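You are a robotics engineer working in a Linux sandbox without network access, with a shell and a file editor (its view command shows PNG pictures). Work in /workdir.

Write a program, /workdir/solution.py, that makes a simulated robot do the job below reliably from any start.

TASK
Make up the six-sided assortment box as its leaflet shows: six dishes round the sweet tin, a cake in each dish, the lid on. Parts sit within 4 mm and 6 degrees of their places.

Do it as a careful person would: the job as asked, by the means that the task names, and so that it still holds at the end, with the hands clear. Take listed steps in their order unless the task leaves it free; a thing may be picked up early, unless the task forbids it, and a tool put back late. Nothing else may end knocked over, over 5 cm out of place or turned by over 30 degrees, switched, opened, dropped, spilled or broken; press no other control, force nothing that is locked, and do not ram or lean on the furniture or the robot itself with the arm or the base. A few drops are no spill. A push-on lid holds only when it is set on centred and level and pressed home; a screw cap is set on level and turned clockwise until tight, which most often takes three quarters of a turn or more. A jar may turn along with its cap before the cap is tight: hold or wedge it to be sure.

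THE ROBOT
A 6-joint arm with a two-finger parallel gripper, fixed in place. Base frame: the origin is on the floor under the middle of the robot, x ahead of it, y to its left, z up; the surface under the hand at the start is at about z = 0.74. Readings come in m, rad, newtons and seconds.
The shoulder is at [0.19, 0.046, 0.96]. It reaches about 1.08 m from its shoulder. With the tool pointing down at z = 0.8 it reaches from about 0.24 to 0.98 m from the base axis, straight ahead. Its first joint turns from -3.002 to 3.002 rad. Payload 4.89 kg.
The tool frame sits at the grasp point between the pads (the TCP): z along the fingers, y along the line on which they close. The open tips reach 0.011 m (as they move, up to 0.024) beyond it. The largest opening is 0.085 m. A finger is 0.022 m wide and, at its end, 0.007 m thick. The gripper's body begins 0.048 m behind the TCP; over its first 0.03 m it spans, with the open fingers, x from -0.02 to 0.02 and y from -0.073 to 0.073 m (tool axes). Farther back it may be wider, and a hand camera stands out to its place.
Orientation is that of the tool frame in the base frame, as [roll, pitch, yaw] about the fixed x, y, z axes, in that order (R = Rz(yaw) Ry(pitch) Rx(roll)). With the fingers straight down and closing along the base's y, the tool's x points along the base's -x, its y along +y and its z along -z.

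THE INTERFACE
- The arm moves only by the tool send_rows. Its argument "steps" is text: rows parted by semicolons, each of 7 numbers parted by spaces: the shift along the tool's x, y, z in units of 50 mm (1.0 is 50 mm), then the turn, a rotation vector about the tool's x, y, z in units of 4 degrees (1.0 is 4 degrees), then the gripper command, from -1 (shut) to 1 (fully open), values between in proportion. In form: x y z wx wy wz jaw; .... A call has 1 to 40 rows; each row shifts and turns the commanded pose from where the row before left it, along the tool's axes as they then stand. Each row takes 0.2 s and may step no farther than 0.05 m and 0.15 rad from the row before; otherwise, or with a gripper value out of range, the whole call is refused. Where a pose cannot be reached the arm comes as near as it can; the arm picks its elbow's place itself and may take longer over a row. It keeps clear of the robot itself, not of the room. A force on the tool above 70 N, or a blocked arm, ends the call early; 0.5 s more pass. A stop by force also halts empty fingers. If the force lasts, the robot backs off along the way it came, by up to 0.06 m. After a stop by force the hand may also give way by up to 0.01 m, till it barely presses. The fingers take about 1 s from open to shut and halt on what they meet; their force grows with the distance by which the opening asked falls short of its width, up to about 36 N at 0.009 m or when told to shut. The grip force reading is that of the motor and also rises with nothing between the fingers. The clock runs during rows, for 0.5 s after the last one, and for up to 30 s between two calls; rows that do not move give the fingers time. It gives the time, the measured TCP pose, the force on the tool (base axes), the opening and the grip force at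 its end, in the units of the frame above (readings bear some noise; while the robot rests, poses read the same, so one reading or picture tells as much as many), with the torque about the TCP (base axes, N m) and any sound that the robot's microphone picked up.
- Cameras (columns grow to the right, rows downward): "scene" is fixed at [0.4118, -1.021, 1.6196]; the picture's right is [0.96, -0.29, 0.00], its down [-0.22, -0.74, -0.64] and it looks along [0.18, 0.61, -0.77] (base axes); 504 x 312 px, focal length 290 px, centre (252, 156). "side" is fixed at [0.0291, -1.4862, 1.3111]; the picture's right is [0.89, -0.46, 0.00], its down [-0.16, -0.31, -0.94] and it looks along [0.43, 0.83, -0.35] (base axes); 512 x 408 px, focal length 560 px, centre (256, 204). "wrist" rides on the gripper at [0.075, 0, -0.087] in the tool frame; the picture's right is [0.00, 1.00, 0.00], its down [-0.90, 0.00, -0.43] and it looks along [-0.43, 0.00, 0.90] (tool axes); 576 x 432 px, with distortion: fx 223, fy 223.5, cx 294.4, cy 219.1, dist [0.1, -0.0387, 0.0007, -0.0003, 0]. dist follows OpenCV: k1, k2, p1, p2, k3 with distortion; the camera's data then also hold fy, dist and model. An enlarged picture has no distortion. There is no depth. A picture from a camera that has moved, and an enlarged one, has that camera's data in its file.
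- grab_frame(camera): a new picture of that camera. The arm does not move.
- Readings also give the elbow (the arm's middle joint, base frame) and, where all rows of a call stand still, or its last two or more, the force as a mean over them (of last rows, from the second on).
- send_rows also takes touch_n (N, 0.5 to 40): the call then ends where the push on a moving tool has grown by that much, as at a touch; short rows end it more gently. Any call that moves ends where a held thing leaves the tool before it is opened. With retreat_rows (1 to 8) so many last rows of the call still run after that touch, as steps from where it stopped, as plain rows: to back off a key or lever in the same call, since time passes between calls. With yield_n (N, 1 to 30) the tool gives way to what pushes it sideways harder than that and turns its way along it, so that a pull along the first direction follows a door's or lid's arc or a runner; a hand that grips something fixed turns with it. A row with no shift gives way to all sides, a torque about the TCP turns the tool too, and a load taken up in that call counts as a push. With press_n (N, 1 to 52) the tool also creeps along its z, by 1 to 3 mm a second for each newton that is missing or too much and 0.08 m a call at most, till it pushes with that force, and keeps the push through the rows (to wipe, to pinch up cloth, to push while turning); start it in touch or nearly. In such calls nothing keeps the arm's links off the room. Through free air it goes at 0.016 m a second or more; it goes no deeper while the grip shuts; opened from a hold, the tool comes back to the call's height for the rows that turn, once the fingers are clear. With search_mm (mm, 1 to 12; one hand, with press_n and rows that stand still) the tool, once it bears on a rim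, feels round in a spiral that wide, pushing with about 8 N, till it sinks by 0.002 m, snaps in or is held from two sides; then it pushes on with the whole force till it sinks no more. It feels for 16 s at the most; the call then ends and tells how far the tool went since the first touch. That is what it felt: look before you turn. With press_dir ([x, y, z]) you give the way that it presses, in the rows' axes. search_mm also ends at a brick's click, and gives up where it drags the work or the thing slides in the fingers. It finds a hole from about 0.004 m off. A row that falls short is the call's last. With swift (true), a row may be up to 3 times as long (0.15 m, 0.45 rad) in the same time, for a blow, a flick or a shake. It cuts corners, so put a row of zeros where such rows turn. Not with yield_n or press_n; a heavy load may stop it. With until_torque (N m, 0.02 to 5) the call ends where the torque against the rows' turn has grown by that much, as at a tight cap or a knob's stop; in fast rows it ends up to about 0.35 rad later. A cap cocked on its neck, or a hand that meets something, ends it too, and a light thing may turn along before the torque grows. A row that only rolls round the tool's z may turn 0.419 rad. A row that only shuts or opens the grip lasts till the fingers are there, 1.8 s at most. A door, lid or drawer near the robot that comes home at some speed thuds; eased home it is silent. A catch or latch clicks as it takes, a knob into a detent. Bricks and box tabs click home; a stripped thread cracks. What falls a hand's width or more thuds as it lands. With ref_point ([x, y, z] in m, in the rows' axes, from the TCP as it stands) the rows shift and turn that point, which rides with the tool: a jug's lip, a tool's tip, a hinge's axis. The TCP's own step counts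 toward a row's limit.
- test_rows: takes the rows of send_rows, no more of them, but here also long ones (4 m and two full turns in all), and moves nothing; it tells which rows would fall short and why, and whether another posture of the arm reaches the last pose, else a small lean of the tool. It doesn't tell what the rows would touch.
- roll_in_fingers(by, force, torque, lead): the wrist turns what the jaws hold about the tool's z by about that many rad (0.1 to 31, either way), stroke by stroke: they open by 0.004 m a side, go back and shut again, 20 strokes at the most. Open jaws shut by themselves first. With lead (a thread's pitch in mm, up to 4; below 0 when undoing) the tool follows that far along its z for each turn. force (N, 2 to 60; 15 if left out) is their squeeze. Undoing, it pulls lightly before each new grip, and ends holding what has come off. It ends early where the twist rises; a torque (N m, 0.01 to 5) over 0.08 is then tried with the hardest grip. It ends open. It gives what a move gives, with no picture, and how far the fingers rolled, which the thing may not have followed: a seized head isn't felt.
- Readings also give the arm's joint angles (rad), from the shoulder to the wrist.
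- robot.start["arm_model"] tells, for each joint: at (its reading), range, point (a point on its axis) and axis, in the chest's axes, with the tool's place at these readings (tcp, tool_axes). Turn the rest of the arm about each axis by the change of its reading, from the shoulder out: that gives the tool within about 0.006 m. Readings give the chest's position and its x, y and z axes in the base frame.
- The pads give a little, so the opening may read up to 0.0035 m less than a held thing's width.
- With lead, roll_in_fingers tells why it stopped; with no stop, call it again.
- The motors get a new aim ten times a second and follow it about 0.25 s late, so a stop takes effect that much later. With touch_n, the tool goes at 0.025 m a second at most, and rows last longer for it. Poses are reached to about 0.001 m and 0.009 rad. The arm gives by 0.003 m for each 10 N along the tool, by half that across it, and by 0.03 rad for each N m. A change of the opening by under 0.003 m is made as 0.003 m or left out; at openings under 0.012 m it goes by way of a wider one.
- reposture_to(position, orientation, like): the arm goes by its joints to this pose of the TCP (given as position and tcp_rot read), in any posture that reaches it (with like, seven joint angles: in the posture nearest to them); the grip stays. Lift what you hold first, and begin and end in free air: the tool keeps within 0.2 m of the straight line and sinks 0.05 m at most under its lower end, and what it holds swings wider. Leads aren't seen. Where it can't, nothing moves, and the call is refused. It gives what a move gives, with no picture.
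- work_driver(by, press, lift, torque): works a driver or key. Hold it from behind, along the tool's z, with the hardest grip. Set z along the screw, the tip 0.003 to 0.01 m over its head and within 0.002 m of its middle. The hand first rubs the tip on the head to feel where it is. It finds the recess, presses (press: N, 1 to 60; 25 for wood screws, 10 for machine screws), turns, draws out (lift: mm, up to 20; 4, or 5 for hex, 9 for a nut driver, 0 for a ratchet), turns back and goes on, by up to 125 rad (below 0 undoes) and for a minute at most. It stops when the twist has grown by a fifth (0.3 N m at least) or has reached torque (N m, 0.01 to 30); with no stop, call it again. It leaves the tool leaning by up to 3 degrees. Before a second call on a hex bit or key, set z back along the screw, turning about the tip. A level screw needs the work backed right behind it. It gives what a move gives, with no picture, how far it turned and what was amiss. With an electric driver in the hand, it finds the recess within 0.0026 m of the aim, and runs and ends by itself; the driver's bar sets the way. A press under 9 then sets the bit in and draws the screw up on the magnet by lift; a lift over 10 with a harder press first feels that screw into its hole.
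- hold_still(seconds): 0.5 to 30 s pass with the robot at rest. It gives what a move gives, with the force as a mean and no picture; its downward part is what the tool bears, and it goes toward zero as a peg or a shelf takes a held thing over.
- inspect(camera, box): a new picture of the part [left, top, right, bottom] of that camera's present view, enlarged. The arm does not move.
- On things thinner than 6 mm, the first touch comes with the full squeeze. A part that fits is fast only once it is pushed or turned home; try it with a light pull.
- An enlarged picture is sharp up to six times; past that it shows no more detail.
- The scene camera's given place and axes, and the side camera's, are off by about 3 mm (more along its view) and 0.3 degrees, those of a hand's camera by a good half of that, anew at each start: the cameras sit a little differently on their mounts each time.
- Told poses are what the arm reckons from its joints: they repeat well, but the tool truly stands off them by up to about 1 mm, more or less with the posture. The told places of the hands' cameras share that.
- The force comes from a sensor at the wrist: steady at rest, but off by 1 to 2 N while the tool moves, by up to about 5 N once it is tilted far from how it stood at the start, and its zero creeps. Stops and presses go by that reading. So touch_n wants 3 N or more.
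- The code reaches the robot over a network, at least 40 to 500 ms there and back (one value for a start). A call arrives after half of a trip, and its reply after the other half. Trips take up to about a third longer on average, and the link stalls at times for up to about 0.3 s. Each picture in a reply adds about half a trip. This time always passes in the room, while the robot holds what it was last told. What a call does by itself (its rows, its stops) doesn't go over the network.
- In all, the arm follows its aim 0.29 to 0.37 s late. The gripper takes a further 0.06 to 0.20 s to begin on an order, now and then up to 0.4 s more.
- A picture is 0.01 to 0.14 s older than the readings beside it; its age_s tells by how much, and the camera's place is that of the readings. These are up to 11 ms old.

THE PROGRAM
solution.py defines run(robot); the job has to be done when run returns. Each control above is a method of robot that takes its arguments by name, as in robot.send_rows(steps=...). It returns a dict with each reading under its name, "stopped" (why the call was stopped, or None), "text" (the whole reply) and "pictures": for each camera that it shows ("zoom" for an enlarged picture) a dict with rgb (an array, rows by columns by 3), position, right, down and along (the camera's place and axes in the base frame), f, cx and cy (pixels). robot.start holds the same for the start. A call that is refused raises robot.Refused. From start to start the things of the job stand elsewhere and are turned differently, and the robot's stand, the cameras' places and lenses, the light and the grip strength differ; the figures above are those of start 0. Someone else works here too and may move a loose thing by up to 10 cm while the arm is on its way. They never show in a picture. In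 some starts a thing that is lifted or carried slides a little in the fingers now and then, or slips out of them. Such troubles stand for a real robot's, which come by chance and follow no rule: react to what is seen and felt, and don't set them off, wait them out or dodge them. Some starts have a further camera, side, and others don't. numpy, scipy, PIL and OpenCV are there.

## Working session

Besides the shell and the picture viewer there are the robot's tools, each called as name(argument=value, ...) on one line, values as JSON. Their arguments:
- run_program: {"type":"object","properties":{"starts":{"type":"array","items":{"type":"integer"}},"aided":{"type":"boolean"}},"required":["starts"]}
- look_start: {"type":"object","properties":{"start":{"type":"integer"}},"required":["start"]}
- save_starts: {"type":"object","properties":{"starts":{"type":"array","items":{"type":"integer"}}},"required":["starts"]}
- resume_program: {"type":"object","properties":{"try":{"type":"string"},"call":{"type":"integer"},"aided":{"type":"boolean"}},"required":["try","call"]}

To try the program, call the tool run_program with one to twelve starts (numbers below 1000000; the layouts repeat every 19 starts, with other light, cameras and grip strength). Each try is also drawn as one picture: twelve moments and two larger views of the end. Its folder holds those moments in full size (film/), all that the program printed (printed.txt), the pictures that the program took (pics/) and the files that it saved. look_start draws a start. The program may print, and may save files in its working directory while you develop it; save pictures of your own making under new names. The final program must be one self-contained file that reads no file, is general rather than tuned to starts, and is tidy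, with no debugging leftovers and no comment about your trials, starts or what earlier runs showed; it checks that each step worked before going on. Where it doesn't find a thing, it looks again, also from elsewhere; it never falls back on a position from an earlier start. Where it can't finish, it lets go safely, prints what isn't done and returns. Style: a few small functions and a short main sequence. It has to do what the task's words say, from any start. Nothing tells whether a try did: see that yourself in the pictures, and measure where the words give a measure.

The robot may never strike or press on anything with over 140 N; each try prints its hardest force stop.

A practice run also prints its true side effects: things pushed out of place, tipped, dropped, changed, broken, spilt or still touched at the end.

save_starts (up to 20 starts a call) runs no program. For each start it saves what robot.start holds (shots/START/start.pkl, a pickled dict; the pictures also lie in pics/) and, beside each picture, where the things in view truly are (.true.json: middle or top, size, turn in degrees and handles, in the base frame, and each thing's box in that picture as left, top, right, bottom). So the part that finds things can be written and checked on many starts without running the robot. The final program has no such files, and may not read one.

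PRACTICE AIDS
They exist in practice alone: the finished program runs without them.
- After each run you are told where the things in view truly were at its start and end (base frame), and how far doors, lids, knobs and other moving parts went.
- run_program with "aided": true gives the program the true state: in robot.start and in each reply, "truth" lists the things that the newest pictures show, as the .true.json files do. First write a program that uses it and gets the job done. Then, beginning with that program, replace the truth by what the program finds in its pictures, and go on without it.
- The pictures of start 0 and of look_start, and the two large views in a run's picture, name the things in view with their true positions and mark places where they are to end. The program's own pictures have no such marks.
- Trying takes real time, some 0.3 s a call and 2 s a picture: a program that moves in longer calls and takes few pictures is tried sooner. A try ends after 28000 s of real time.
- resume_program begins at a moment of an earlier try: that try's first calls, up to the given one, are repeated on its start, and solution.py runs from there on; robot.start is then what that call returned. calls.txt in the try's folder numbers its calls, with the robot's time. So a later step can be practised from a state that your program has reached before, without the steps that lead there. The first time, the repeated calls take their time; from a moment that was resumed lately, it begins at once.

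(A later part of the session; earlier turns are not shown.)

run_program(starts=[43,38,46,25,23,29], aided=true)

```text
start 43: the program ran to its end; ended at 1207 s after 636 calls; force stops 0; side effects: none; picture: runs/036_start43/film.png
truly, at the start (base frame, m): assortment box base middle [0.752, 0.093, 0.752], turned -88.0 degrees; wedge dish middle [0.472, 0.282, 0.749], turned -90.0 degrees; wedge dish middle [0.559, 0.481, 0.749], turned 30.0 degrees; wedge dish middle [0.691, 0.318, 0.749], turned 107.0 degrees; wedge dish middle [0.718, 0.502, 0.749], turned -77.0 degrees; wedge dish middle [0.827, 0.339, 0.749], turned 74.0 degrees; wedge dish middle [0.987, 0.433, 0.749], turned -136.0 degrees; lotus cake middle [0.504, 0.112, 0.755], turned 172.0 degrees; mung bean cake middle [0.582, -0.224, 0.761], turned -90.0 degrees; taro cake middle [0.496, -0.077, 0.755], turned -126.0 degrees; lotus cake middle [0.504, -0.17, 0.755], turned -111.0 degrees; mung bean cake middle [0.494, 0.001, 0.755], turned -49.0 degrees; taro cake middle [0.504, -0.258, 0.755], turned 114.0 degrees; round sweet tin middle [0.428, -0.216, 0.762], turned 95.0 degrees; assortment box lid middle [0.78, -0.185, 0.778], turned -60.0 degrees; cake board middle [0.582, -0.11, 0.743], turned -90.0 degrees
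truly, at the end (base frame, m): assortment box base middle [0.752, 0.093, 0.752], turned -88.0 degrees; wedge dish middle [0.472, 0.282, 0.749], turned -90.0 degrees; wedge dish middle [0.559, 0.481, 0.749], turned 30.0 degrees; wedge dish middle [0.691, 0.318, 0.749], turned 107.0 degrees; wedge dish middle [0.718, 0.502, 0.749], turned -77.0 degrees; wedge dish middle [0.827, 0.339, 0.749], turned 74.0 degrees; wedge dish middle [0.987, 0.433, 0.749], turned -136.0 degrees; lotus cake middle [0.5, 0.113, 0.755], turned 172.0 degrees; mung bean cake middle [0.576, -0.221, 0.761], turned -86.0 degrees; taro cake middle [0.489, -0.074, 0.755], turned -131.0 degrees; lotus cake middle [0.496, -0.166, 0.755], turned -109.0 degrees; mung bean cake middle [0.489, 0.003, 0.755], turned -47.0 degrees; taro cake middle [0.5, -0.257, 0.755], turned 116.0 degrees; round sweet tin middle [0.428, -0.216, 0.762], turned 95.0 degrees; assortment box lid middle [0.78, -0.185, 0.778], turned -60.0 degrees; cake board middle [0.582, -0.11, 0.743], turned -90.0 degrees

start 38: the program ran to its end; ended at 1128 s after 630 calls; force stops 0; side effects: none; picture: runs/036_start38/film.png
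truly, at the start (base frame, m): assortment box base middle [0.811, -0.381, 0.752], turned -94.0 degrees; wedge dish middle [0.597, -0.171, 0.749], turned 66.0 degrees; wedge dish middle [0.528, 0.0, 0.749], turned 147.0 degrees; wedge dish middle [0.733, -0.123, 0.749], turned 84.0 degrees; wedge dish middle [0.719, 0.049, 0.749], turned -70.0 degrees; wedge dish middle [0.89, -0.146, 0.749], turned -79.0 degrees; wedge dish middle [0.87, 0.008, 0.749], turned 106.0 degrees; lotus cake middle [0.583, -0.328, 0.755], turned 160.0 degrees; mung bean cake middle [0.531, -0.761, 0.755], turned -84.0 degrees; taro cake middle [0.497, -0.364, 0.755], turned -162.0 degrees; lotus cake middle [0.61, -0.439, 0.761], turned 158.0 degrees; mung bean cake middle [0.478, -0.48, 0.755], turned -153.0 degrees; taro cake middle [0.522, -0.678, 0.755], turned -97.0 degrees; round sweet tin middle [0.83, -0.674, 0.762], turned -88.0 degrees; assortment box lid middle [0.83, -0.635, 0.778], turned -60.0 degrees; flat sweet carton middle [0.79, 0.22, 0.785], turned 0.0 degrees
truly, at the end (base frame, m): assortment box base middle [0.811, -0.381, 0.752], turned -94.0 degrees; wedge dish middle [0.597, -0.171, 0.749], turned 66.0 degrees; wedge dish middle [0.528, 0.0, 0.749], turned 147.0 degrees; wedge dish middle [0.733, -0.123, 0.749], turned 84.0 degrees; wedge dish middle [0.719, 0.049, 0.749], turned -70.0 degrees; wedge dish middle [0.89, -0.146, 0.749], turned -79.0 degrees; wedge dish middle [0.87, 0.008, 0.749], turned 106.0 degrees; lotus cake middle [0.584, -0.328, 0.755], turned 161.0 degrees; mung bean cake middle [0.523, -0.761, 0.755], turned -80.0 degrees; taro cake middle [0.49, -0.357, 0.755], turned -169.0 degrees; lotus cake middle [0.611, -0.44, 0.761], turned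 159.0 degrees; mung bean cake middle [0.482, -0.481, 0.755], turned -146.0 degrees; taro cake middle [0.513, -0.678, 0.755], turned -101.0 degrees; round sweet tin middle [0.83, -0.674, 0.762], turned -88.0 degrees; assortment box lid middle [0.83, -0.635, 0.778], turned -60.0 degrees; cake board middle [0.632, -0.56, 0.743], turned -90.0 degrees

start 46: the program ran to its end; ended at 866 s after 533 calls; force stops 0; side effects: none; picture: runs/036_start46/film.png
truly, at the start (base frame, m): assortment box base middle [0.816, -0.133, 0.752], turned -88.0 degrees; wedge dish middle [0.66, 0.152, 0.749], turned -84.0 degrees; wedge dish middle [0.427, 0.194, 0.749], turned -97.0 degrees; wedge dish middle [0.585, 0.007, 0.749], turned -3.0 degrees; wedge dish middle [0.82, 0.3, 0.749], turned -89.0 degrees; wedge dish middle [0.905, 0.11, 0.749], turned -93.0 degrees; wedge dish middle [1.032, 0.279, 0.749], turned 57.0 degrees; lotus cake middle [0.75, 0.067, 0.755], turned 57.0 degrees; mung bean cake middle [0.511, -0.427, 0.755], turned 17.0 degrees; taro cake middle [0.477, -0.224, 0.755], turned 130.0 degrees; lotus cake middle [0.507, -0.108, 0.755], turned -50.0 degrees; mung bean cake middle [0.552, 0.112, 0.755], turned -19.0 degrees; taro cake middle [0.599, -0.195, 0.76], turned 55.0 degrees; round sweet tin middle [0.814, -0.462, 0.762], turned -53.0 degrees; assortment box lid middle [0.83, -0.385, 0.778], turned -60.0 degrees; cake board middle [0.632, -0.31, 0.743], turned -90.0 degrees
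truly, at the end (base frame, m): assortment box base middle [0.816, -0.133, 0.752], turned -88.0 degrees; wedge dish middle [0.66, 0.152, 0.749], turned -84.0 degrees; wedge dish middle [0.427, 0.194, 0.749], turned -97.0 degrees; wedge dish middle [0.585, 0.007, 0.749], turned -3.0 degrees; wedge dish middle [0.82, 0.3, 0.749], turned -89.0 degrees; wedge dish middle [0.905, 0.11, 0.749], turned -93.0 degrees; wedge dish middle [1.032, 0.279, 0.749], turned 57.0 degrees; lotus cake middle [0.75, 0.067, 0.755], turned 56.0 degrees; mung bean cake middle [0.512, -0.426, 0.755], turned 15.0 degrees; taro cake middle [0.478, -0.225, 0.755], turned 128.0 degrees; lotus cake middle [0.506, -0.111, 0.755], turned -54.0 degrees; mung bean cake middle [0.555, 0.113, 0.755], turned -18.0 degrees; taro cake middle [0.599, -0.195, 0.76], turned 55.0 degrees; round sweet tin middle [0.814, -0.462, 0.762], turned -53.0 degrees; assortment box lid middle [0.83, -0.385, 0.778], turned -60.0 degrees; cake board middle [0.632, -0.31, 0.743], turned -90.0 degrees

start 25: the program ran to its end; ended at 979 s after 538 calls; force stops 0; side effects: none; picture: runs/036_start25/film.png
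truly, at the start (base frame, m): assortment box base middle [0.768, -0.329, 0.752], turned -87.0 degrees; wedge dish middle [0.455, -0.205, 0.749], turned -179.0 degrees; wedge dish middle [0.614, 0.078, 0.749], turned 96.0 degrees; wedge dish middle [0.708, -0.085, 0.749], turned -172.0 degrees; wedge dish middle [0.74, 0.049, 0.749], turned -87.0 degrees; wedge dish middle [0.398, -0.074, 0.749], turned -82.0 degrees; wedge dish middle [1.017, -0.003, 0.749], turned -103.0 degrees; lotus cake middle [0.587, -0.364, 0.761], turned -98.0 degrees; mung bean cake middle [0.54, -0.463, 0.759], turned 75.0 degrees; taro cake middle [0.491, -0.318, 0.755], turned -124.0 degrees; lotus cake middle [0.483, -0.75, 0.755], turned 176.0 degrees; mung bean cake middle [0.479, -0.393, 0.755], turned -71.0 degrees; taro cake middle [0.451, -0.647, 0.755], turned 104.0 degrees; round sweet tin middle [0.71, -0.749, 0.762], turned -56.0 degrees; assortment box lid middle [0.78, -0.585, 0.778], turned -60.0 degrees; flat sweet carton middle [0.74, 0.27, 0.785], turned 0.0 degrees
truly, at the end (base frame, m): assortment box base middle [0.768, -0.329, 0.752], turned -87.0 degrees; wedge dish middle [0.455, -0.205, 0.749], turned -179.0 degrees; wedge dish middle [0.614, 0.078, 0.749], turned 96.0 degrees; wedge dish middle [0.708, -0.085, 0.749], turned -172.0 degrees; wedge dish middle [0.74, 0.049, 0.749], turned -87.0 degrees; wedge dish middle [0.398, -0.074, 0.749], turned -82.0 degrees; wedge dish middle [1.017, -0.003, 0.749], turned -103.0 degrees; lotus cake middle [0.584, -0.365, 0.761], turned -101.0 degrees; mung bean cake middle [0.54, -0.463, 0.759], turned 75.0 degrees; taro cake middle [0.488, -0.317, 0.755], turned -124.0 degrees; lotus cake middle [0.479, -0.749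, 0.755], turned 172.0 degrees; mung bean cake middle [0.475, -0.393, 0.755], turned -78.0 degrees; taro cake middle [0.45, -0.645, 0.755], turned 101.0 degrees; round sweet tin middle [0.71, -0.749, 0.762], turned -56.0 degrees; assortment box lid middle [0.78, -0.585, 0.778], turned -60.0 degrees; cake board middle [0.582, -0.51, 0.743], turned -90.0 degrees

start 23: the program ran to its end; ended at 784 s after 432 calls; force stops 0; side effects: none; picture: runs/036_start23/film.png
truly, at the start (base frame, m): assortment box base middle [0.819, -0.053, 0.752], turned -88.0 degrees; wedge dish middle [0.61, 0.175, 0.749], turned -116.0 degrees; wedge dish middle [0.648, 0.328, 0.749], turned 89.0 degrees; wedge dish middle [0.784, 0.189, 0.749], turned -92.0 degrees; wedge dish middle [0.766, 0.346, 0.749], turned 111.0 degrees; wedge dish middle [0.901, 0.181, 0.749], turned 101.0 degrees; wedge dish middle [0.915, 0.336, 0.749], turned -3.0 degrees; lotus cake middle [0.588, -0.317, 0.758], turned 86.0 degrees; mung bean cake middle [0.592, -0.377, 0.759], turned -90.0 degrees; taro cake middle [0.607, -0.173, 0.761], turned -2.0 degrees; lotus cake middle [0.54, -0.203, 0.755], turned 115.0 degrees; mung bean cake middle [0.544, 0.034, 0.755], turned -130.0 degrees; taro cake middle [0.479, -0.37, 0.755], turned 155.0 degrees; round sweet tin middle [0.85, -0.383, 0.762], turned -81.0 degrees; assortment box lid middle [0.83, -0.335, 0.778], turned -60.0 degrees; cake board middle [0.632, -0.26, 0.743], turned -90.0 degrees
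truly, at the end (base frame, m): assortment box base middle [0.819, -0.053, 0.752], turned -88.0 degrees; wedge dish middle [0.61, 0.175, 0.749], turned -116.0 degrees; wedge dish middle [0.648, 0.328, 0.749], turned 89.0 degrees; wedge dish middle [0.784, 0.189, 0.749], turned -92.0 degrees; wedge dish middle [0.766, 0.346, 0.749], turned 111.0 degrees; wedge dish middle [0.901, 0.181, 0.749], turned 101.0 degrees; wedge dish middle [0.915, 0.336, 0.749], turned -3.0 degrees; lotus cake middle [0.587, -0.317, 0.758], turned 86.0 degrees; mung bean cake middle [0.592, -0.377, 0.759], turned -90.0 degrees; taro cake middle [0.598, -0.172, 0.76], turned 1.0 degrees; lotus cake middle [0.533, -0.2, 0.755], turned 116.0 degrees; mung bean cake middle [0.538, 0.037, 0.755], turned -131.0 degrees; taro cake middle [0.474, -0.367, 0.755], turned 160.0 degrees; round sweet tin middle [0.85, -0.383, 0.762], turned -81.0 degrees; assortment box lid middle [0.83, -0.335, 0.778], turned -60.0 degrees; cake board middle [0.632, -0.26, 0.743], turned -90.0 degrees

start 29: the program ran to its end; ended at 1199 s after 656 calls; force stops 0; side effects: none; picture: runs/036_start29/film.png
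truly, at the start (base frame, m): assortment box base middle [0.763, 0.049, 0.752], turned -89.0 degrees; wedge dish middle [0.518, 0.314, 0.749], turned -10.0 degrees; wedge dish middle [0.474, 0.44, 0.749], turned 177.0 degrees; wedge dish middle [0.678, 0.276, 0.749], turned 111.0 degrees; wedge dish middle [0.658, 0.445, 0.749], turned -28.0 degrees; wedge dish middle [0.838, 0.282, 0.749], turned -95.0 degrees; wedge dish middle [0.946, 0.442, 0.749], turned 142.0 degrees; lotus cake middle [0.573, 0.159, 0.755], turned 121.0 degrees; mung bean cake middle [0.469, -0.017, 0.755], turned -169.0 degrees; taro cake middle [0.497, 0.22, 0.755], turned -123.0 degrees; lotus cake middle [0.389, -0.231, 0.755], turned -159.0 degrees; mung bean cake middle [0.459, 0.058, 0.755], turned 48.0 degrees; taro cake middle [0.462, -0.096, 0.755], turned 140.0 degrees; round sweet tin middle [0.661, -0.388, 0.762], turned -104.0 degrees; assortment box lid middle [0.792, -0.269, 0.778], turned -65.0 degrees
truly, at the end (base frame, m): assortment box base middle [0.763, 0.049, 0.752], turned -89.0 degrees; wedge dish middle [0.518, 0.314, 0.749], turned -10.0 degrees; wedge dish middle [0.474, 0.44, 0.749], turned 177.0 degrees; wedge dish middle [0.678, 0.276, 0.749], turned 111.0 degrees; wedge dish middle [0.658, 0.445, 0.749], turned -28.0 degrees; wedge dish middle [0.838, 0.282, 0.749], turned -95.0 degrees; wedge dish middle [0.946, 0.442, 0.749], turned 142.0 degrees; lotus cake middle [0.57, 0.163, 0.755], turned 116.0 degrees; mung bean cake middle [0.467, -0.017, 0.755], turned -171.0 degrees; taro cake middle [0.494, 0.22, 0.755], turned -125.0 degrees; lotus cake middle [0.389, -0.228, 0.755], turned -154.0 degrees; mung bean cake middle [0.454, 0.059, 0.755],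 turned 49.0 degrees; taro cake middle [0.458, -0.094, 0.755], turned 139.0 degrees; round sweet tin middle [0.661, -0.388, 0.762], turned -104.0 degrees; assortment box lid middle [0.792, -0.269, 0.778], turned -65.0 degrees; cake board middle [0.582, -0.16, 0.743], turned -90.0 degrees
```

```bash
cd /workdir && cp dev/final_035.py solution.py && cat > dev/cr.py <<'EOF'
import glob,json,sys,itertools
for f in sorted(glob.glob(f'/workdir/runs/{sys.argv[1]}/creep.jsonl')):
    R=[json.loads(l) for l in open(f)]
    for n,g in itertools.groupby(R,lambda r:r['n']):
        g=list(g)
        print(f.split('/')[-2][9:],g[0]['kind'][0],round(g[0]['size0'][0]*1e3),' | '.join('%d F%.1f d%.0f%s'%(r['gap'],sum(t[2] for t in r['tr'][:3])/3,r['tr'][6][3],'!'*sum(t[5] for t in r['tr'])) for r in g),g[-1]['tr'][-1][6])
EOF
python dev/cr.py '036*'
```

```text
23 l 44 41 F0.8 d1 | 41 F1.0 d0 | 40 F1.8 d0 | 40 F1.0 d1 | 39 F1.9 d0 | 39 F1.7 d-0 | 38 F2.5 d-0 [44, 44, 30]
23 m 44 41 F0.8 d-1 | 41 F1.0 d2 | 40 F1.1 d-0 | 40 F1.2 d0 | 39 F1.2 d0 | 39 F1.7 d1 | 38 F1.6 d0 [44, 44, 30]
23 t 44 41 F2.6 d0 | 41 F1.2 d1 | 40 F1.4 d0 | 40 F1.0 d-0 | 39 F2.1 d0 | 39 F2.2 d0 [44, 44, 30]
23 t 44 41 F1.0 d0 | 41 F0.7 d-0 | 40 F1.6 d0 | 40 F1.5 d1 | 39 F1.9 d1 | 39 F1.9 d1 | 38 F2.5 d0 [44, 44, 30]
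25 l 44 41 F0.3 d-0 | 41 F0.6 d-0 | 40 F1.7 d0 | 40 F1.5 d-0 | 39 F1.8 d0 | 39 F1.8 d0 | 38 F2.1 d0 [44, 44, 30]
25 l 44 41 F0.9 d-0 | 41 F0.5 d-0 | 40 F1.6 d0 | 40 F1.2 d1 | 39 F1.2 d-0 | 39 F1.1 d-0 | 38 F2.1 d0 [44, 44, 30]
25 m 44 41 F0.6 d0 | 41 F0.2 d-0 | 40 F1.4 d-0 | 40 F0.9 d2 | 39 F2.0 d0 | 39 F1.7 d-0 | 38 F1.7 d0 [44, 44, 30]
25 t 44 41 F0.8 d-0 | 41 F0.6 d-0 | 40 F0.9 d0 | 40 F1.3 d0 | 39 F2.3 d0 | 39 F1.5 d0 | 38 F2.2 d-1 [44, 44, 30]
25 t 44 41 F0.5 d1 | 41 F1.2 d0 | 40 F1.0 d1 | 40 F1.6 d1 | 39 F1.5 d1 | 39 F1.5 d0 | 38 F1.6 d1 [44, 44, 30]
29 l 44 41 F1.6 d1 | 41 F0.8 d0 | 40 F1.9 d1 | 40 F1.2 d1 | 39 F1.9 d1 | 39 F1.4 d-0 | 38 F3.3 d5! [44, 44, 30]
29 l 44 41 F1.7 d-0 | 41 F1.1 d-1 | 40 F1.7 d-0 | 40 F1.2 d1 | 39 F2.3 d4 | 39 F1.8 d1 | 38 F2.5 d1 [44, 44, 30]
29 m 44 41 F0.8 d0 | 41 F0.8 d0 | 40 F1.0 d0 | 40 F1.3 d0 | 39 F2.1 d0 | 39 F1.3 d-0 | 38 F3.3 d1 [44, 44, 30]
29 m 44 41 F1.1 d-0 | 41 F0.4 d-1 | 40 F1.0 d0 | 40 F0.8 d-0 | 39 F1.6 d1 | 39 F1.4 d-0 | 38 F2.3 d1 [44, 44, 30]
29 t 44 41 F1.7 d-0 | 41 F0.6 d-0 | 40 F1.1 d1 | 40 F1.5 d-0 | 39 F2.7 d1 | 39 F1.7 d0 | 38 F2.8 d0 [44, 44, 30]
29 t 44 41 F1.0 d-0 | 41 F0.8 d-0 | 40 F1.0 d1 | 40 F1.8 d-0 | 39 F2.2 d0 | 39 F1.5 d20! | 38 F1.6 d-0 [44, 44, 30]
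38 l 44 41 F0.8 d-0 | 41 F1.0 d-0 | 40 F1.4 d-0 | 40 F1.3 d-0 | 39 F2.0 d0 | 39 F2.1 d-0 | 38 F2.8 d0 [44, 44, 30]
38 l 44 41 F0.9 d0 | 41 F1.0 d1 | 40 F1.0 d1 | 40 F1.0 d1 | 39 F1.6 d1 | 39 F2.3 d-0 | 38 F2.6 d-0 [44, 44, 30]
38 m 44 41 F0.3 d20! | 41 F0.9 d-1 | 40 F1.2 d-0 | 40 F1.4 d0 | 39 F1.3 d0 | 39 F1.3 d-0 | 38 F2.1 d1 [44, 44, 30]
38 m 44 41 F0.8 d1 | 41 F0.9 d-0 | 40 F1.2 d0 | 40 F1.0 d0 | 39 F1.2 d0 | 39 F1.1 d0 | 38 F1.7 d0 [44, 44, 30]
38 t 44 41 F0.4 d20 | 41 F0.6 d0 | 40 F1.2 d0 | 40 F1.0 d1 | 39 F1.5 d0 | 39 F0.8 d20! | 38 F2.2 d0 [44, 44, 30]
38 t 44 41 F1.1 d-0 | 41 F0.9 d0 | 40 F1.0 d-0 | 40 F1.1 d-0 | 39 F1.6 d0 | 39 F1.6 d0 | 38 F2.5 d1 [44, 44, 30]
43 l 44 41 F1.0 d-0 | 41 F2.1 d-1 | 40 F1.3 d-0 | 40 F1.3 d-0 | 39 F1.8 d1 | 39 F2.4 d0 | 38 F1.9 d1 [44, 44, 30]
43 l 44 41 F1.2 d-1 | 41 F1.1 d0 | 40 F1.0 d-0 | 40 F1.0 d-0 | 39 F1.9 d0 | 39 F1.7 d1 | 38 F2.8 d-0 [44, 44, 30]
43 m 44 41 F0.8 d-0 | 41 F0.8 d0 | 40 F1.1 d0 | 40 F0.7 d0 | 39 F1.3 d1 | 39 F1.1 d4 | 38 F1.2 d1 [44, 44, 30]
43 m 44 41 F0.5 d-0 | 41 F0.4 d-0 | 40 F0.7 d1 | 40 F0.7 d-0 | 39 F0.6 d-1 | 39 F0.7 d1 | 38 F1.2 d-0 [44, 44, 30]
43 t 44 41 F1.1 d-1 | 41 F0.8 d-0 | 40 F1.0 d-0 | 40 F0.8 d1 | 39 F1.5 d1 | 39 F1.9 d1 | 38 F1.5 d20! [44, 44, 30]
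43 t 44 41 F0.8 d-1 | 41 F0.7 d-0 | 40 F1.2 d0 | 40 F0.9 d-1 | 39 F1.3 d0 | 39 F1.8 d0 | 38 F2.2 d0 [44, 44, 30]
46 l 44 41 F0.4 d-0 | 41 F0.4 d-0 | 40 F1.1 d-0 | 40 F0.9 d-0 | 39 F1.8 d0 | 39 F1.7 d0 | 38 F1.3 d-0 [44, 44, 30]
46 l 44 41 F0.7 d-0 | 41 F1.3 d-0 | 40 F1.4 d0 | 40 F1.0 d-1 | 39 F1.4 d-0 | 39 F1.5 d-1 | 38 F1.9 d1 [44, 44, 30]
46 m 44 41 F0.8 d-0 | 41 F0.6 d-0 | 40 F0.9 d0 | 40 F1.0 d0 | 39 F1.3 d-0 | 39 F1.4 d0 | 38 F1.7 d0 [44, 44, 30]
46 m 44 41 F0.0 d20 | 41 F0.3 d-0 | 40 F0.8 d-0 | 40 F0.4 d0 | 39 F0.9 d1 | 39 F0.8 d-0 | 38 F1.3 d0 [44, 44, 30]
46 t 44 41 F0.7 d-0 | 41 F0.5 d-0 | 40 F1.0 d0 | 40 F0.8 d-0 | 39 F1.6 d0 | 39 F1.7 d0 | 38 F2.1 d-0 [44, 44, 30]
```

```bash
cd /workdir && cat src/e_steps.py
```

```text
# ---------------------------------------------------------------- picking and placing

# Height of the fingertips over the part's foot; openings to come down with, to hold with and to let go with.
Grip = namedtuple('Grip', 'tips wide shut loose')
# A lying part with no room at its flanks is cornered, and is taken by its ends.
GRIPS = {'dish': Grip(0.0065, 0.026, 0.0, 0.015),
         'lid': Grip(0.055, 0.055, 0.018, 0.042),
         'tin': Grip(0.027, 0.080, 0.053, 0.070),
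         'lying tin': Grip(0.019, 0.080, 0.053, 0.070),
         'cornered tin': Grip(0.030, 0.064, 0.039, 0.056),
         **{cake: Grip(0.018, 0.060, 0.041, 0.052) for cake in CAKES},
         **{f'lying {cake}': Grip(0.011, 0.060, 0.041, 0.052) for cake in CAKES},
         **{f'cornered {cake}': Grip(0.018, 0.048, 0.029, 0.040) for cake in CAKES}}
CARRY = 0.045           # a carried part's height over the table
TOUCH = 4.0             # newtons
PAD = 0.006             # from a fingertip to the middle of what it holds
LEANS = (0, 0.12, -0.12, 0.24, -0.24, 0.36, -0.36, 0.48, -0.48, 0.6, -0.6, 0.72, -0.72, -0.84)


def holds(thing, makeshift):
    """Poses for taking the part, each with a cost. Makeshift ones only serve to move it aside: a dish
    goes into the box by its short wall, and a lying part is stood up by a deep hold."""
    grip = GRIPS[thing.kind]
    spots = [(np.zeros(3), heading - thing.yaw, 0.0, 0.0) for heading in TURNS]
    if thing.lying:
        headings = TURNS[6::12] if 'cornered' in thing.kind else TURNS[::12]
        spots = [(UP * z, heading, 0.0, 400 * z) for heading in headings for z in (0, 0.0072)[:1 + makeshift]]
    if thing.kind == 'dish':
        spots = []
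        for wall, normal in enumerate(side_normals(WEDGE)):
            middle = (WEDGE[wall] + WEDGE[wall - 3]) / 2 - normal * (WALL / 2 + 0.0008)
            for along, side in itertools.product([0] if wall == 2 else makeshift * [-0.02, 0, 0.02], (-1, 1)):
                heading = math.atan2(normal[1], normal[0]) + side * math.pi / 2
                spots.append((middle + along * np.cross(UP, normal), heading, side * FLARE, 30 * abs(along)))
    for (point, heading, roll, cost), lean in itertools.product(spots, LEANS):
        pad = Pose(point + UP * (grip.tips + PAD + 0.011 * abs(math.sin(lean))), heading, lean, roll)
        yield Pose.of(thing.place(pad.p + pad.R[:, 2] * (PAD - tip_reach(grip.shut))), thing.R @ pad.R), cost


def pose_for(held, goal):
    """The pose of the hand that brings the held part to the goal."""
    R = goal.R @ held.R.T
    return Pose.of(goal.p - R @ held.p, R)


def plan(bench, thing, goals, makeshift=False):
    """The best hold on the part, with the one of the goals to take it to. None if nothing works."""
    grip, obstacles, others = GRIPS[thing.kind], bench.obstacles(), bench.obstacles(thing)
    shutting = np.concatenate([hand_spheres(gap) for gap in np.linspace(grip.shut, grip.wide, 4)])

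    def awkwardness(pose, gap):
        reachable = pose.reachable(0.006) and pose.shifted(UP * 0.06).reachable()
        if not reachable or (room := obstacles.clearance(pose, hand_spheres(gap))) < 0.0005:
            return math.inf
        blocks = sum(apart(pose.p, other.p) < 0.01 and np.trace(pose.R.T @ other.R) > 2.8 for other in bench.blocked)
        return 6 * abs(pose.lean) + 12 * abs(pose.roll) + 400 * max(0, 0.008 - room) + 3 * blocks

    best, least = None, math.inf
    takes = [(cost + awkwardness(take, grip.wide) + 0.15 * abs(take.heading - bench.arm.pose.heading), take)
             for take, cost in holds(thing, makeshift) if others.clearance(take, shutting) > 0]
    for first, take in sorted(takes, key=lambda entry: entry[0]):
        held = thing.seen_from(take)
        for goal in goals if first < least else []:
            put = pose_for(held, goal)
            cost = first + awkwardness(put, grip.loose) + 0.3 * abs(put.heading - take.heading)
            if cost < least:
                best, least = (take, goal), cost
    return best


def in_fingers(bench, view=None):
    """Whether the held part is still there. A cake is held too lightly to be felt, so it is looked at."""
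    thing = bench.held.carried(bench.arm)
    if thing.name in CAKES:
        return seems_there(view or bench.view(thing.body(0.012)), thing.nudged([0, 0, -0.004, 0, 0, 0]))
    return bench.arm.holds_something()


def fit_held(view, guesses, spread, reaches, pads, trust):
    """The best fit from several guesses. The others must agree better than the first by trust."""
    fits = [fit([view], guess, spread, reaches, pads) for guess in guesses]
    return max(fits, key=lambda entry: entry[1] + trust * (entry is fits[0]))


def fit_round(view, thing, pads):
    """Fits a round part between the pads, where it was or, if that shows better, where it has slid to."""
    still, share = fit([view], thing, (1.5, 0.7, 1, 5, 10, 0), pivot=pads)
    if share < 0.55 or math.dist(still.p, thing.p) > 0.0018:
        still, share = thing, 0.6
    slid, better = fit([view], thing._replace(p=thing.p + 0.005 * pads.R[:, 2]), (3, 0.7, 2, 5, 10, 0), COARSE, pads)
    return slid if better > share + 0.1 else still


def see_held(bench, also=()):
    """Checks that the part is still in the fingers and notes how it sits there. Returns the view,
    and whether the part was seen well."""
    arm = bench.arm
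    thing, share = bench.held.carried(arm), 1.0
    view = bench.view(np.concatenate([thing.body(0.012), *also]))
    if not in_fingers(bench, view):
        raise Trouble(f'the {thing.kind} is not in the fingers')
    pads = Thing('pads', arm.p + arm.R[:, 2] * (tip_reach(arm.gap) - PAD), arm.R)
    if thing.kind == 'dish':
        guesses = [thing._replace(p=thing.p - UP * slide) for slide in (0, 0.005, 0.01)]
        dish, share = fit_held(view, guesses, (3, 0.5, 1.5, 15, 50, 10), COARSE, pads, 0.1)
        thing = dish if share > 0.55 else thing
    elif thing.kind == 'tin':
        thing = fit_round(view, thing, pads)
    elif thing.kind == 'lid':
        thing = fit_round(view, thing._replace(kind='knob'), pads)._replace(kind='lid')
        guesses = [thing.turned(yaw) for yaw in (0, -0.08, 0.08)]
        lid, fitting = fit_held(view, guesses, (0, 0, 0, 5, 15, 20), (0.003, 0.001), pads, 0.3)
        thing = lid if fitting > 0.4 else thing
    bench.held = thing.seen_from(arm)
    if thing.kind != 'lid':
        view.hide(thing.body(0.002))
    return view, share > 0.55


def pick_up(bench, thing, take):
    arm, grip = bench.arm, GRIPS[thing.kind]
    target = thing._replace(kind='knob') if thing.kind == 'lid' else thing
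    arm.gap = grip.wide
    bench.travel(take.shifted(thing.R[:, 2] * (target.shape.top - grip.tips + 0.014)))
    spread = (1.5, 1.5, 1.5, 15, 15, 10) if thing.kind == 'dish' else (0.6, 0.6, 3, 0, 0, 0)
    seen, share = fit([bench.view(target.body(0.015))], target, spread)
    if share < (0.7 if thing.kind == 'dish' and thing.tilt > 0.02 else 0.45):
        bench.misses.append(thing)
        if bench.missed(thing) < 3:
            raise Trouble(f'the {thing.kind} no longer lies where it was')
        seen = target
    seen = seen._replace(kind=thing.kind)
    take = pose_for(thing.seen_from(take), seen)
    if arm.follow([take], 0.005, touch_n=TOUCH) and arm.p[2] > take.p[2] + 0.002:
        bench.blocked.append(take)
        raise Trouble(f'the fingers met something on the way to the {thing.kind}')
    arm.grip(grip.shut - 0.001 * (thing.name in CAKES) * min(2, bench.grips[thing.name, bench.next_step()] // 2))
    bench.grips[thing.name, bench.next_step()] += 1
    if thing.kind == 'dish' and arm.now['finger_gap'] > WALL + 0.0015:
        arm.grip(grip.wide)
        raise Trouble('the fingers caught more than the dish')
    bench.forget(thing)
    bench.held, bench.origin = seen.seen_from(arm), seen
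    arm.move([take.shifted(UP * 0.006), take.shifted(UP * max(0.03, TABLE + CARRY - seen.p[2]))], 0.015)
    see_held(bench)


def let_go(bench):
    """Opens the fingers and lifts them clear. Returns the part where it was left."""
    arm = bench.arm
    thing, bench.held = bench.held.carried(arm), None
    bench.note(thing)
    arm.grip(GRIPS[thing.kind].loose)
    arm.move([arm.pose.shifted(UP * 0.045).within_reach()], 0.015)
    return thing


def lower(bench, goal, slack=0.002):
    """Lowers the held part to the goal, feeling for a touch. Tells whether it got there."""
    pose = pose_for(bench.held, goal)
    bench.arm.follow([pose], 0.003, touch_n=TOUCH)
    return bench.arm.p[2] - pose.p[2] < slack


def free_place(bench, thing):
    """A place for the part on the table that is near, has room and is in easy reach."""
    bench.survey()
    bench.note(thing)
    table, size = bench.table, thing.shape.size
    free = table.bare & (outside(table.outline, table.grid) < 0)
    for other in [bench.base, *bench.loose]:
        free &= outside(other.outline, table.grid) > 0
    room = cv2.distanceTransform(np.uint8(free), cv2.DIST_L2, 5) * table.CELL
    reach = np.linalg.norm((table.grid - SHOULDER)[..., :2], axis=-1)
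    cost = (np.linalg.norm(table.grid - thing.p, axis=-1) + 9 * np.maximum(0, size + 0.04 - room)
            + 9 * np.maximum(0, abs(reach - 0.63) - 0.15) + 99 * (room < size + 0.01))
    if cost.min() > 99:
        raise Trouble(f'there is no room to set the {thing.kind} aside')
    return np.array([*table.grid[np.unravel_index(cost.argmin(), cost.shape)][:2], TABLE])


def on_end(goal, rise):
    """A lying part with its top end raised by this angle, far enough for it to drop on its foot."""
    half, radius, _ = goal.shape.outline[1]
    R = goal.R @ turn([0, -rise, 0])
    return Thing(goal.kind, goal.p + UP * (half * math.sin(rise) + radius * math.cos(rise)) - R[:, 2] * radius, R)


def set_aside(bench, thing):
    """Moves a part to a free place. One that lies on its side is stood up, or else turned so that it can be."""
    place = free_place(bench, thing)
    goals = [Thing.upright(thing.kind, place, yaw) for yaw in thing.yaw + TURNS[::2]]
    way = None
    if thing.lying:
        way = (plan(bench, thing, [on_end(goal, 1.3) for goal in goals])
               or plan(bench, thing, [on_end(goal, 1.0) for goal in goals]))
        goals = [goal for goal in goals if goal.R[:, 0] @ (SHOULDER - place) > 0.2]
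    way = way or plan(bench, thing, goals, makeshift=True)
    if thing.lying and not way:
        bench.note(thing := thing._replace(kind=f'cornered {thing.name}'))
        way = plan(bench, thing, goals, makeshift=True)
    if not way:
        raise Trouble(f'the {thing.kind} cannot be moved aside')
    take, goal = way
    pick_up(bench, thing, take)
    bench.origin = goal
    bench.travel(pose_for(bench.held, goal).shifted(UP * 0.03))
    see_held(bench)
    lower(bench, goal)
    let_go(bench)
    if thing.lying:
        bench.note(Thing.upright(thing.name, place))
    bench.review()


def roomiest(bench, goal):
    """The dish shifted to where it passes the base's wall and its neighbours with most room."""
    shifts = level_grid((0, 0), 0.003, 0.00025, 0).reshape(-1, 1, 3)
    corners = goal.outline + shifts
    room = -outside(bench.base.place(regular(6, 0.109)), corners).max(1)
    for other in bench.in_box():
        room = np.minimum(room, beyond(other.outline, corners))
    best = (room - 0.05 * np.linalg.norm(shifts[:, 0], axis=1)).argmax()
    return goal._replace(p=goal.p + shifts[best, 0])


def seat(bench, place, step):
    """Brings the held part over its place in the box, and down into it."""
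    arm = bench.arm
    for _ in range(4):
        bench.travel(pose_for(bench.held, place.carried(bench.base)).shifted(UP * 0.03))
        view, seen = see_held(bench, [bench.base.body(0.005)])
        base, share = fit([view], bench.base, (1.5, 1.5, 0, 0, 0, 12))
        if share < 0.4 or not seen:
            raise Trouble('the base is not where it was' if seen else f'the {place.kind} hangs askew in the fingers')
        bench.base = base
        goal = place.carried(base)
        entry = roomiest(bench, goal).nudged([0, 0, 0.0005, 0, 0, 0]) if goal.kind == 'dish' else goal
        arm.move([pose_for(bench.held, entry).shifted(UP * 0.028)])
        if lower(bench, entry, 0.005):
            if goal.kind == 'dish':
                lower(bench, goal.nudged([0.0008, -0.001 * (0 < step < 5), -0.0005, 0, 0, 0]))
            if goal.kind == 'lid':
                arm.send([arm.pose] * 10, press_n=12, press_dir=list(-arm.R[2]))
            return let_go(bench)
        arm.move([arm.pose.shifted(UP * 0.008)])
    bench.blocked.append(arm.pose)
    raise Trouble(f'the {place.kind} does not go down into its place')


def free_hand(bench):
    """Sets down what the fingers still hold, where it came from if they can get there, and lifts them."""
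    arm = bench.arm
    if bench.held:
        arm.grip(arm.gap)
        thing = bench.held.carried(arm)
        goal = Thing.upright(thing.kind, [*thing.p[:2], bench.ground(thing.kind, thing.p)], thing.yaw)
        with contextlib.suppress(Trouble):
            if in_fingers(bench):
                bench.travel(pose_for(bench.held, bench.origin).shifted(UP * 0.03))
                goal = bench.origin
        if in_fingers(bench):
            lower(bench, goal)
            arm.grip(GRIPS[thing.kind].loose)
        bench.held = None
        bench.note(goal)
    arm.follow([arm.pose.shifted(UP * 0.05).within_reach()], 0.02)


# ---------------------------------------------------------------- the job

def move_in(bench, step):
    """One go at a step: clears the way for its part, or finds it in its place already, or packs it."""
    place = PLACES[step].carried(bench.base)
    for other in sorted(bench.loose, key=lambda thing: -thing.top):
        if other.name != place.kind and bench.on_box(other) and (other := bench.examine(other)) and bench.on_box(other):
            return set_aside(bench, other)
    thing = bench.find(place)
    place = PLACES[step].carried(bench.base)
    way = None if thing.lying else plan(bench, thing, alike(place))
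    lids = [lid for lid in bench.of_kind('lid')
            if lid is not thing and outside(lid.outline, thing.p) < 0.05 * (not way)]
    perched = {'lid': thing.tilt > 0.03, 'dish': bench.on_box(thing) and thing.top > place.top + 0.004}.get(thing.kind)
    if thing.kind == place.kind != 'lid' and matches(thing, place):
        bench.pack(step, thing)
    elif lids:
        set_aside(bench, bench.find(lids[0]))
    elif not way or perched:
        set_aside(bench, thing)
    else:
        pick_up(bench, thing, way[0])
        bench.pack(step, seat(bench, way[1].seen_from(bench.base), step))
        bench.review(step)


def pack_all(bench):
    """Works through the steps in their order, whatever slips or is moved on the way."""
    goes, upset = Counter(), False
    while (step := bench.next_step()) is not None:
        goes[step] += 1
        if goes[step] > 14:
            raise Trouble(f'the {PLACES[step].kind} could not be put in its place')
        try:
            if upset:
                free_hand(bench)
                bench.review()
            upset = False
            move_in(bench, bench.next_step())
        except Trouble as trouble:
            print(f'Part {step + 1}: {trouble}.')
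            upset = True


def run(robot):
    bench = Bench(robot)
    try:
        bench.find_base()
        bench.survey()
        bench.face_leaflet()
        pack_all(bench)
    except Trouble as trouble:
        with contextlib.suppress(Trouble):
            free_hand(bench)
        print(f'Not done: {trouble}. Still to pack:',
              ', '.join(place.kind for step, place in enumerate(PLACES) if step not in bench.packed))
```

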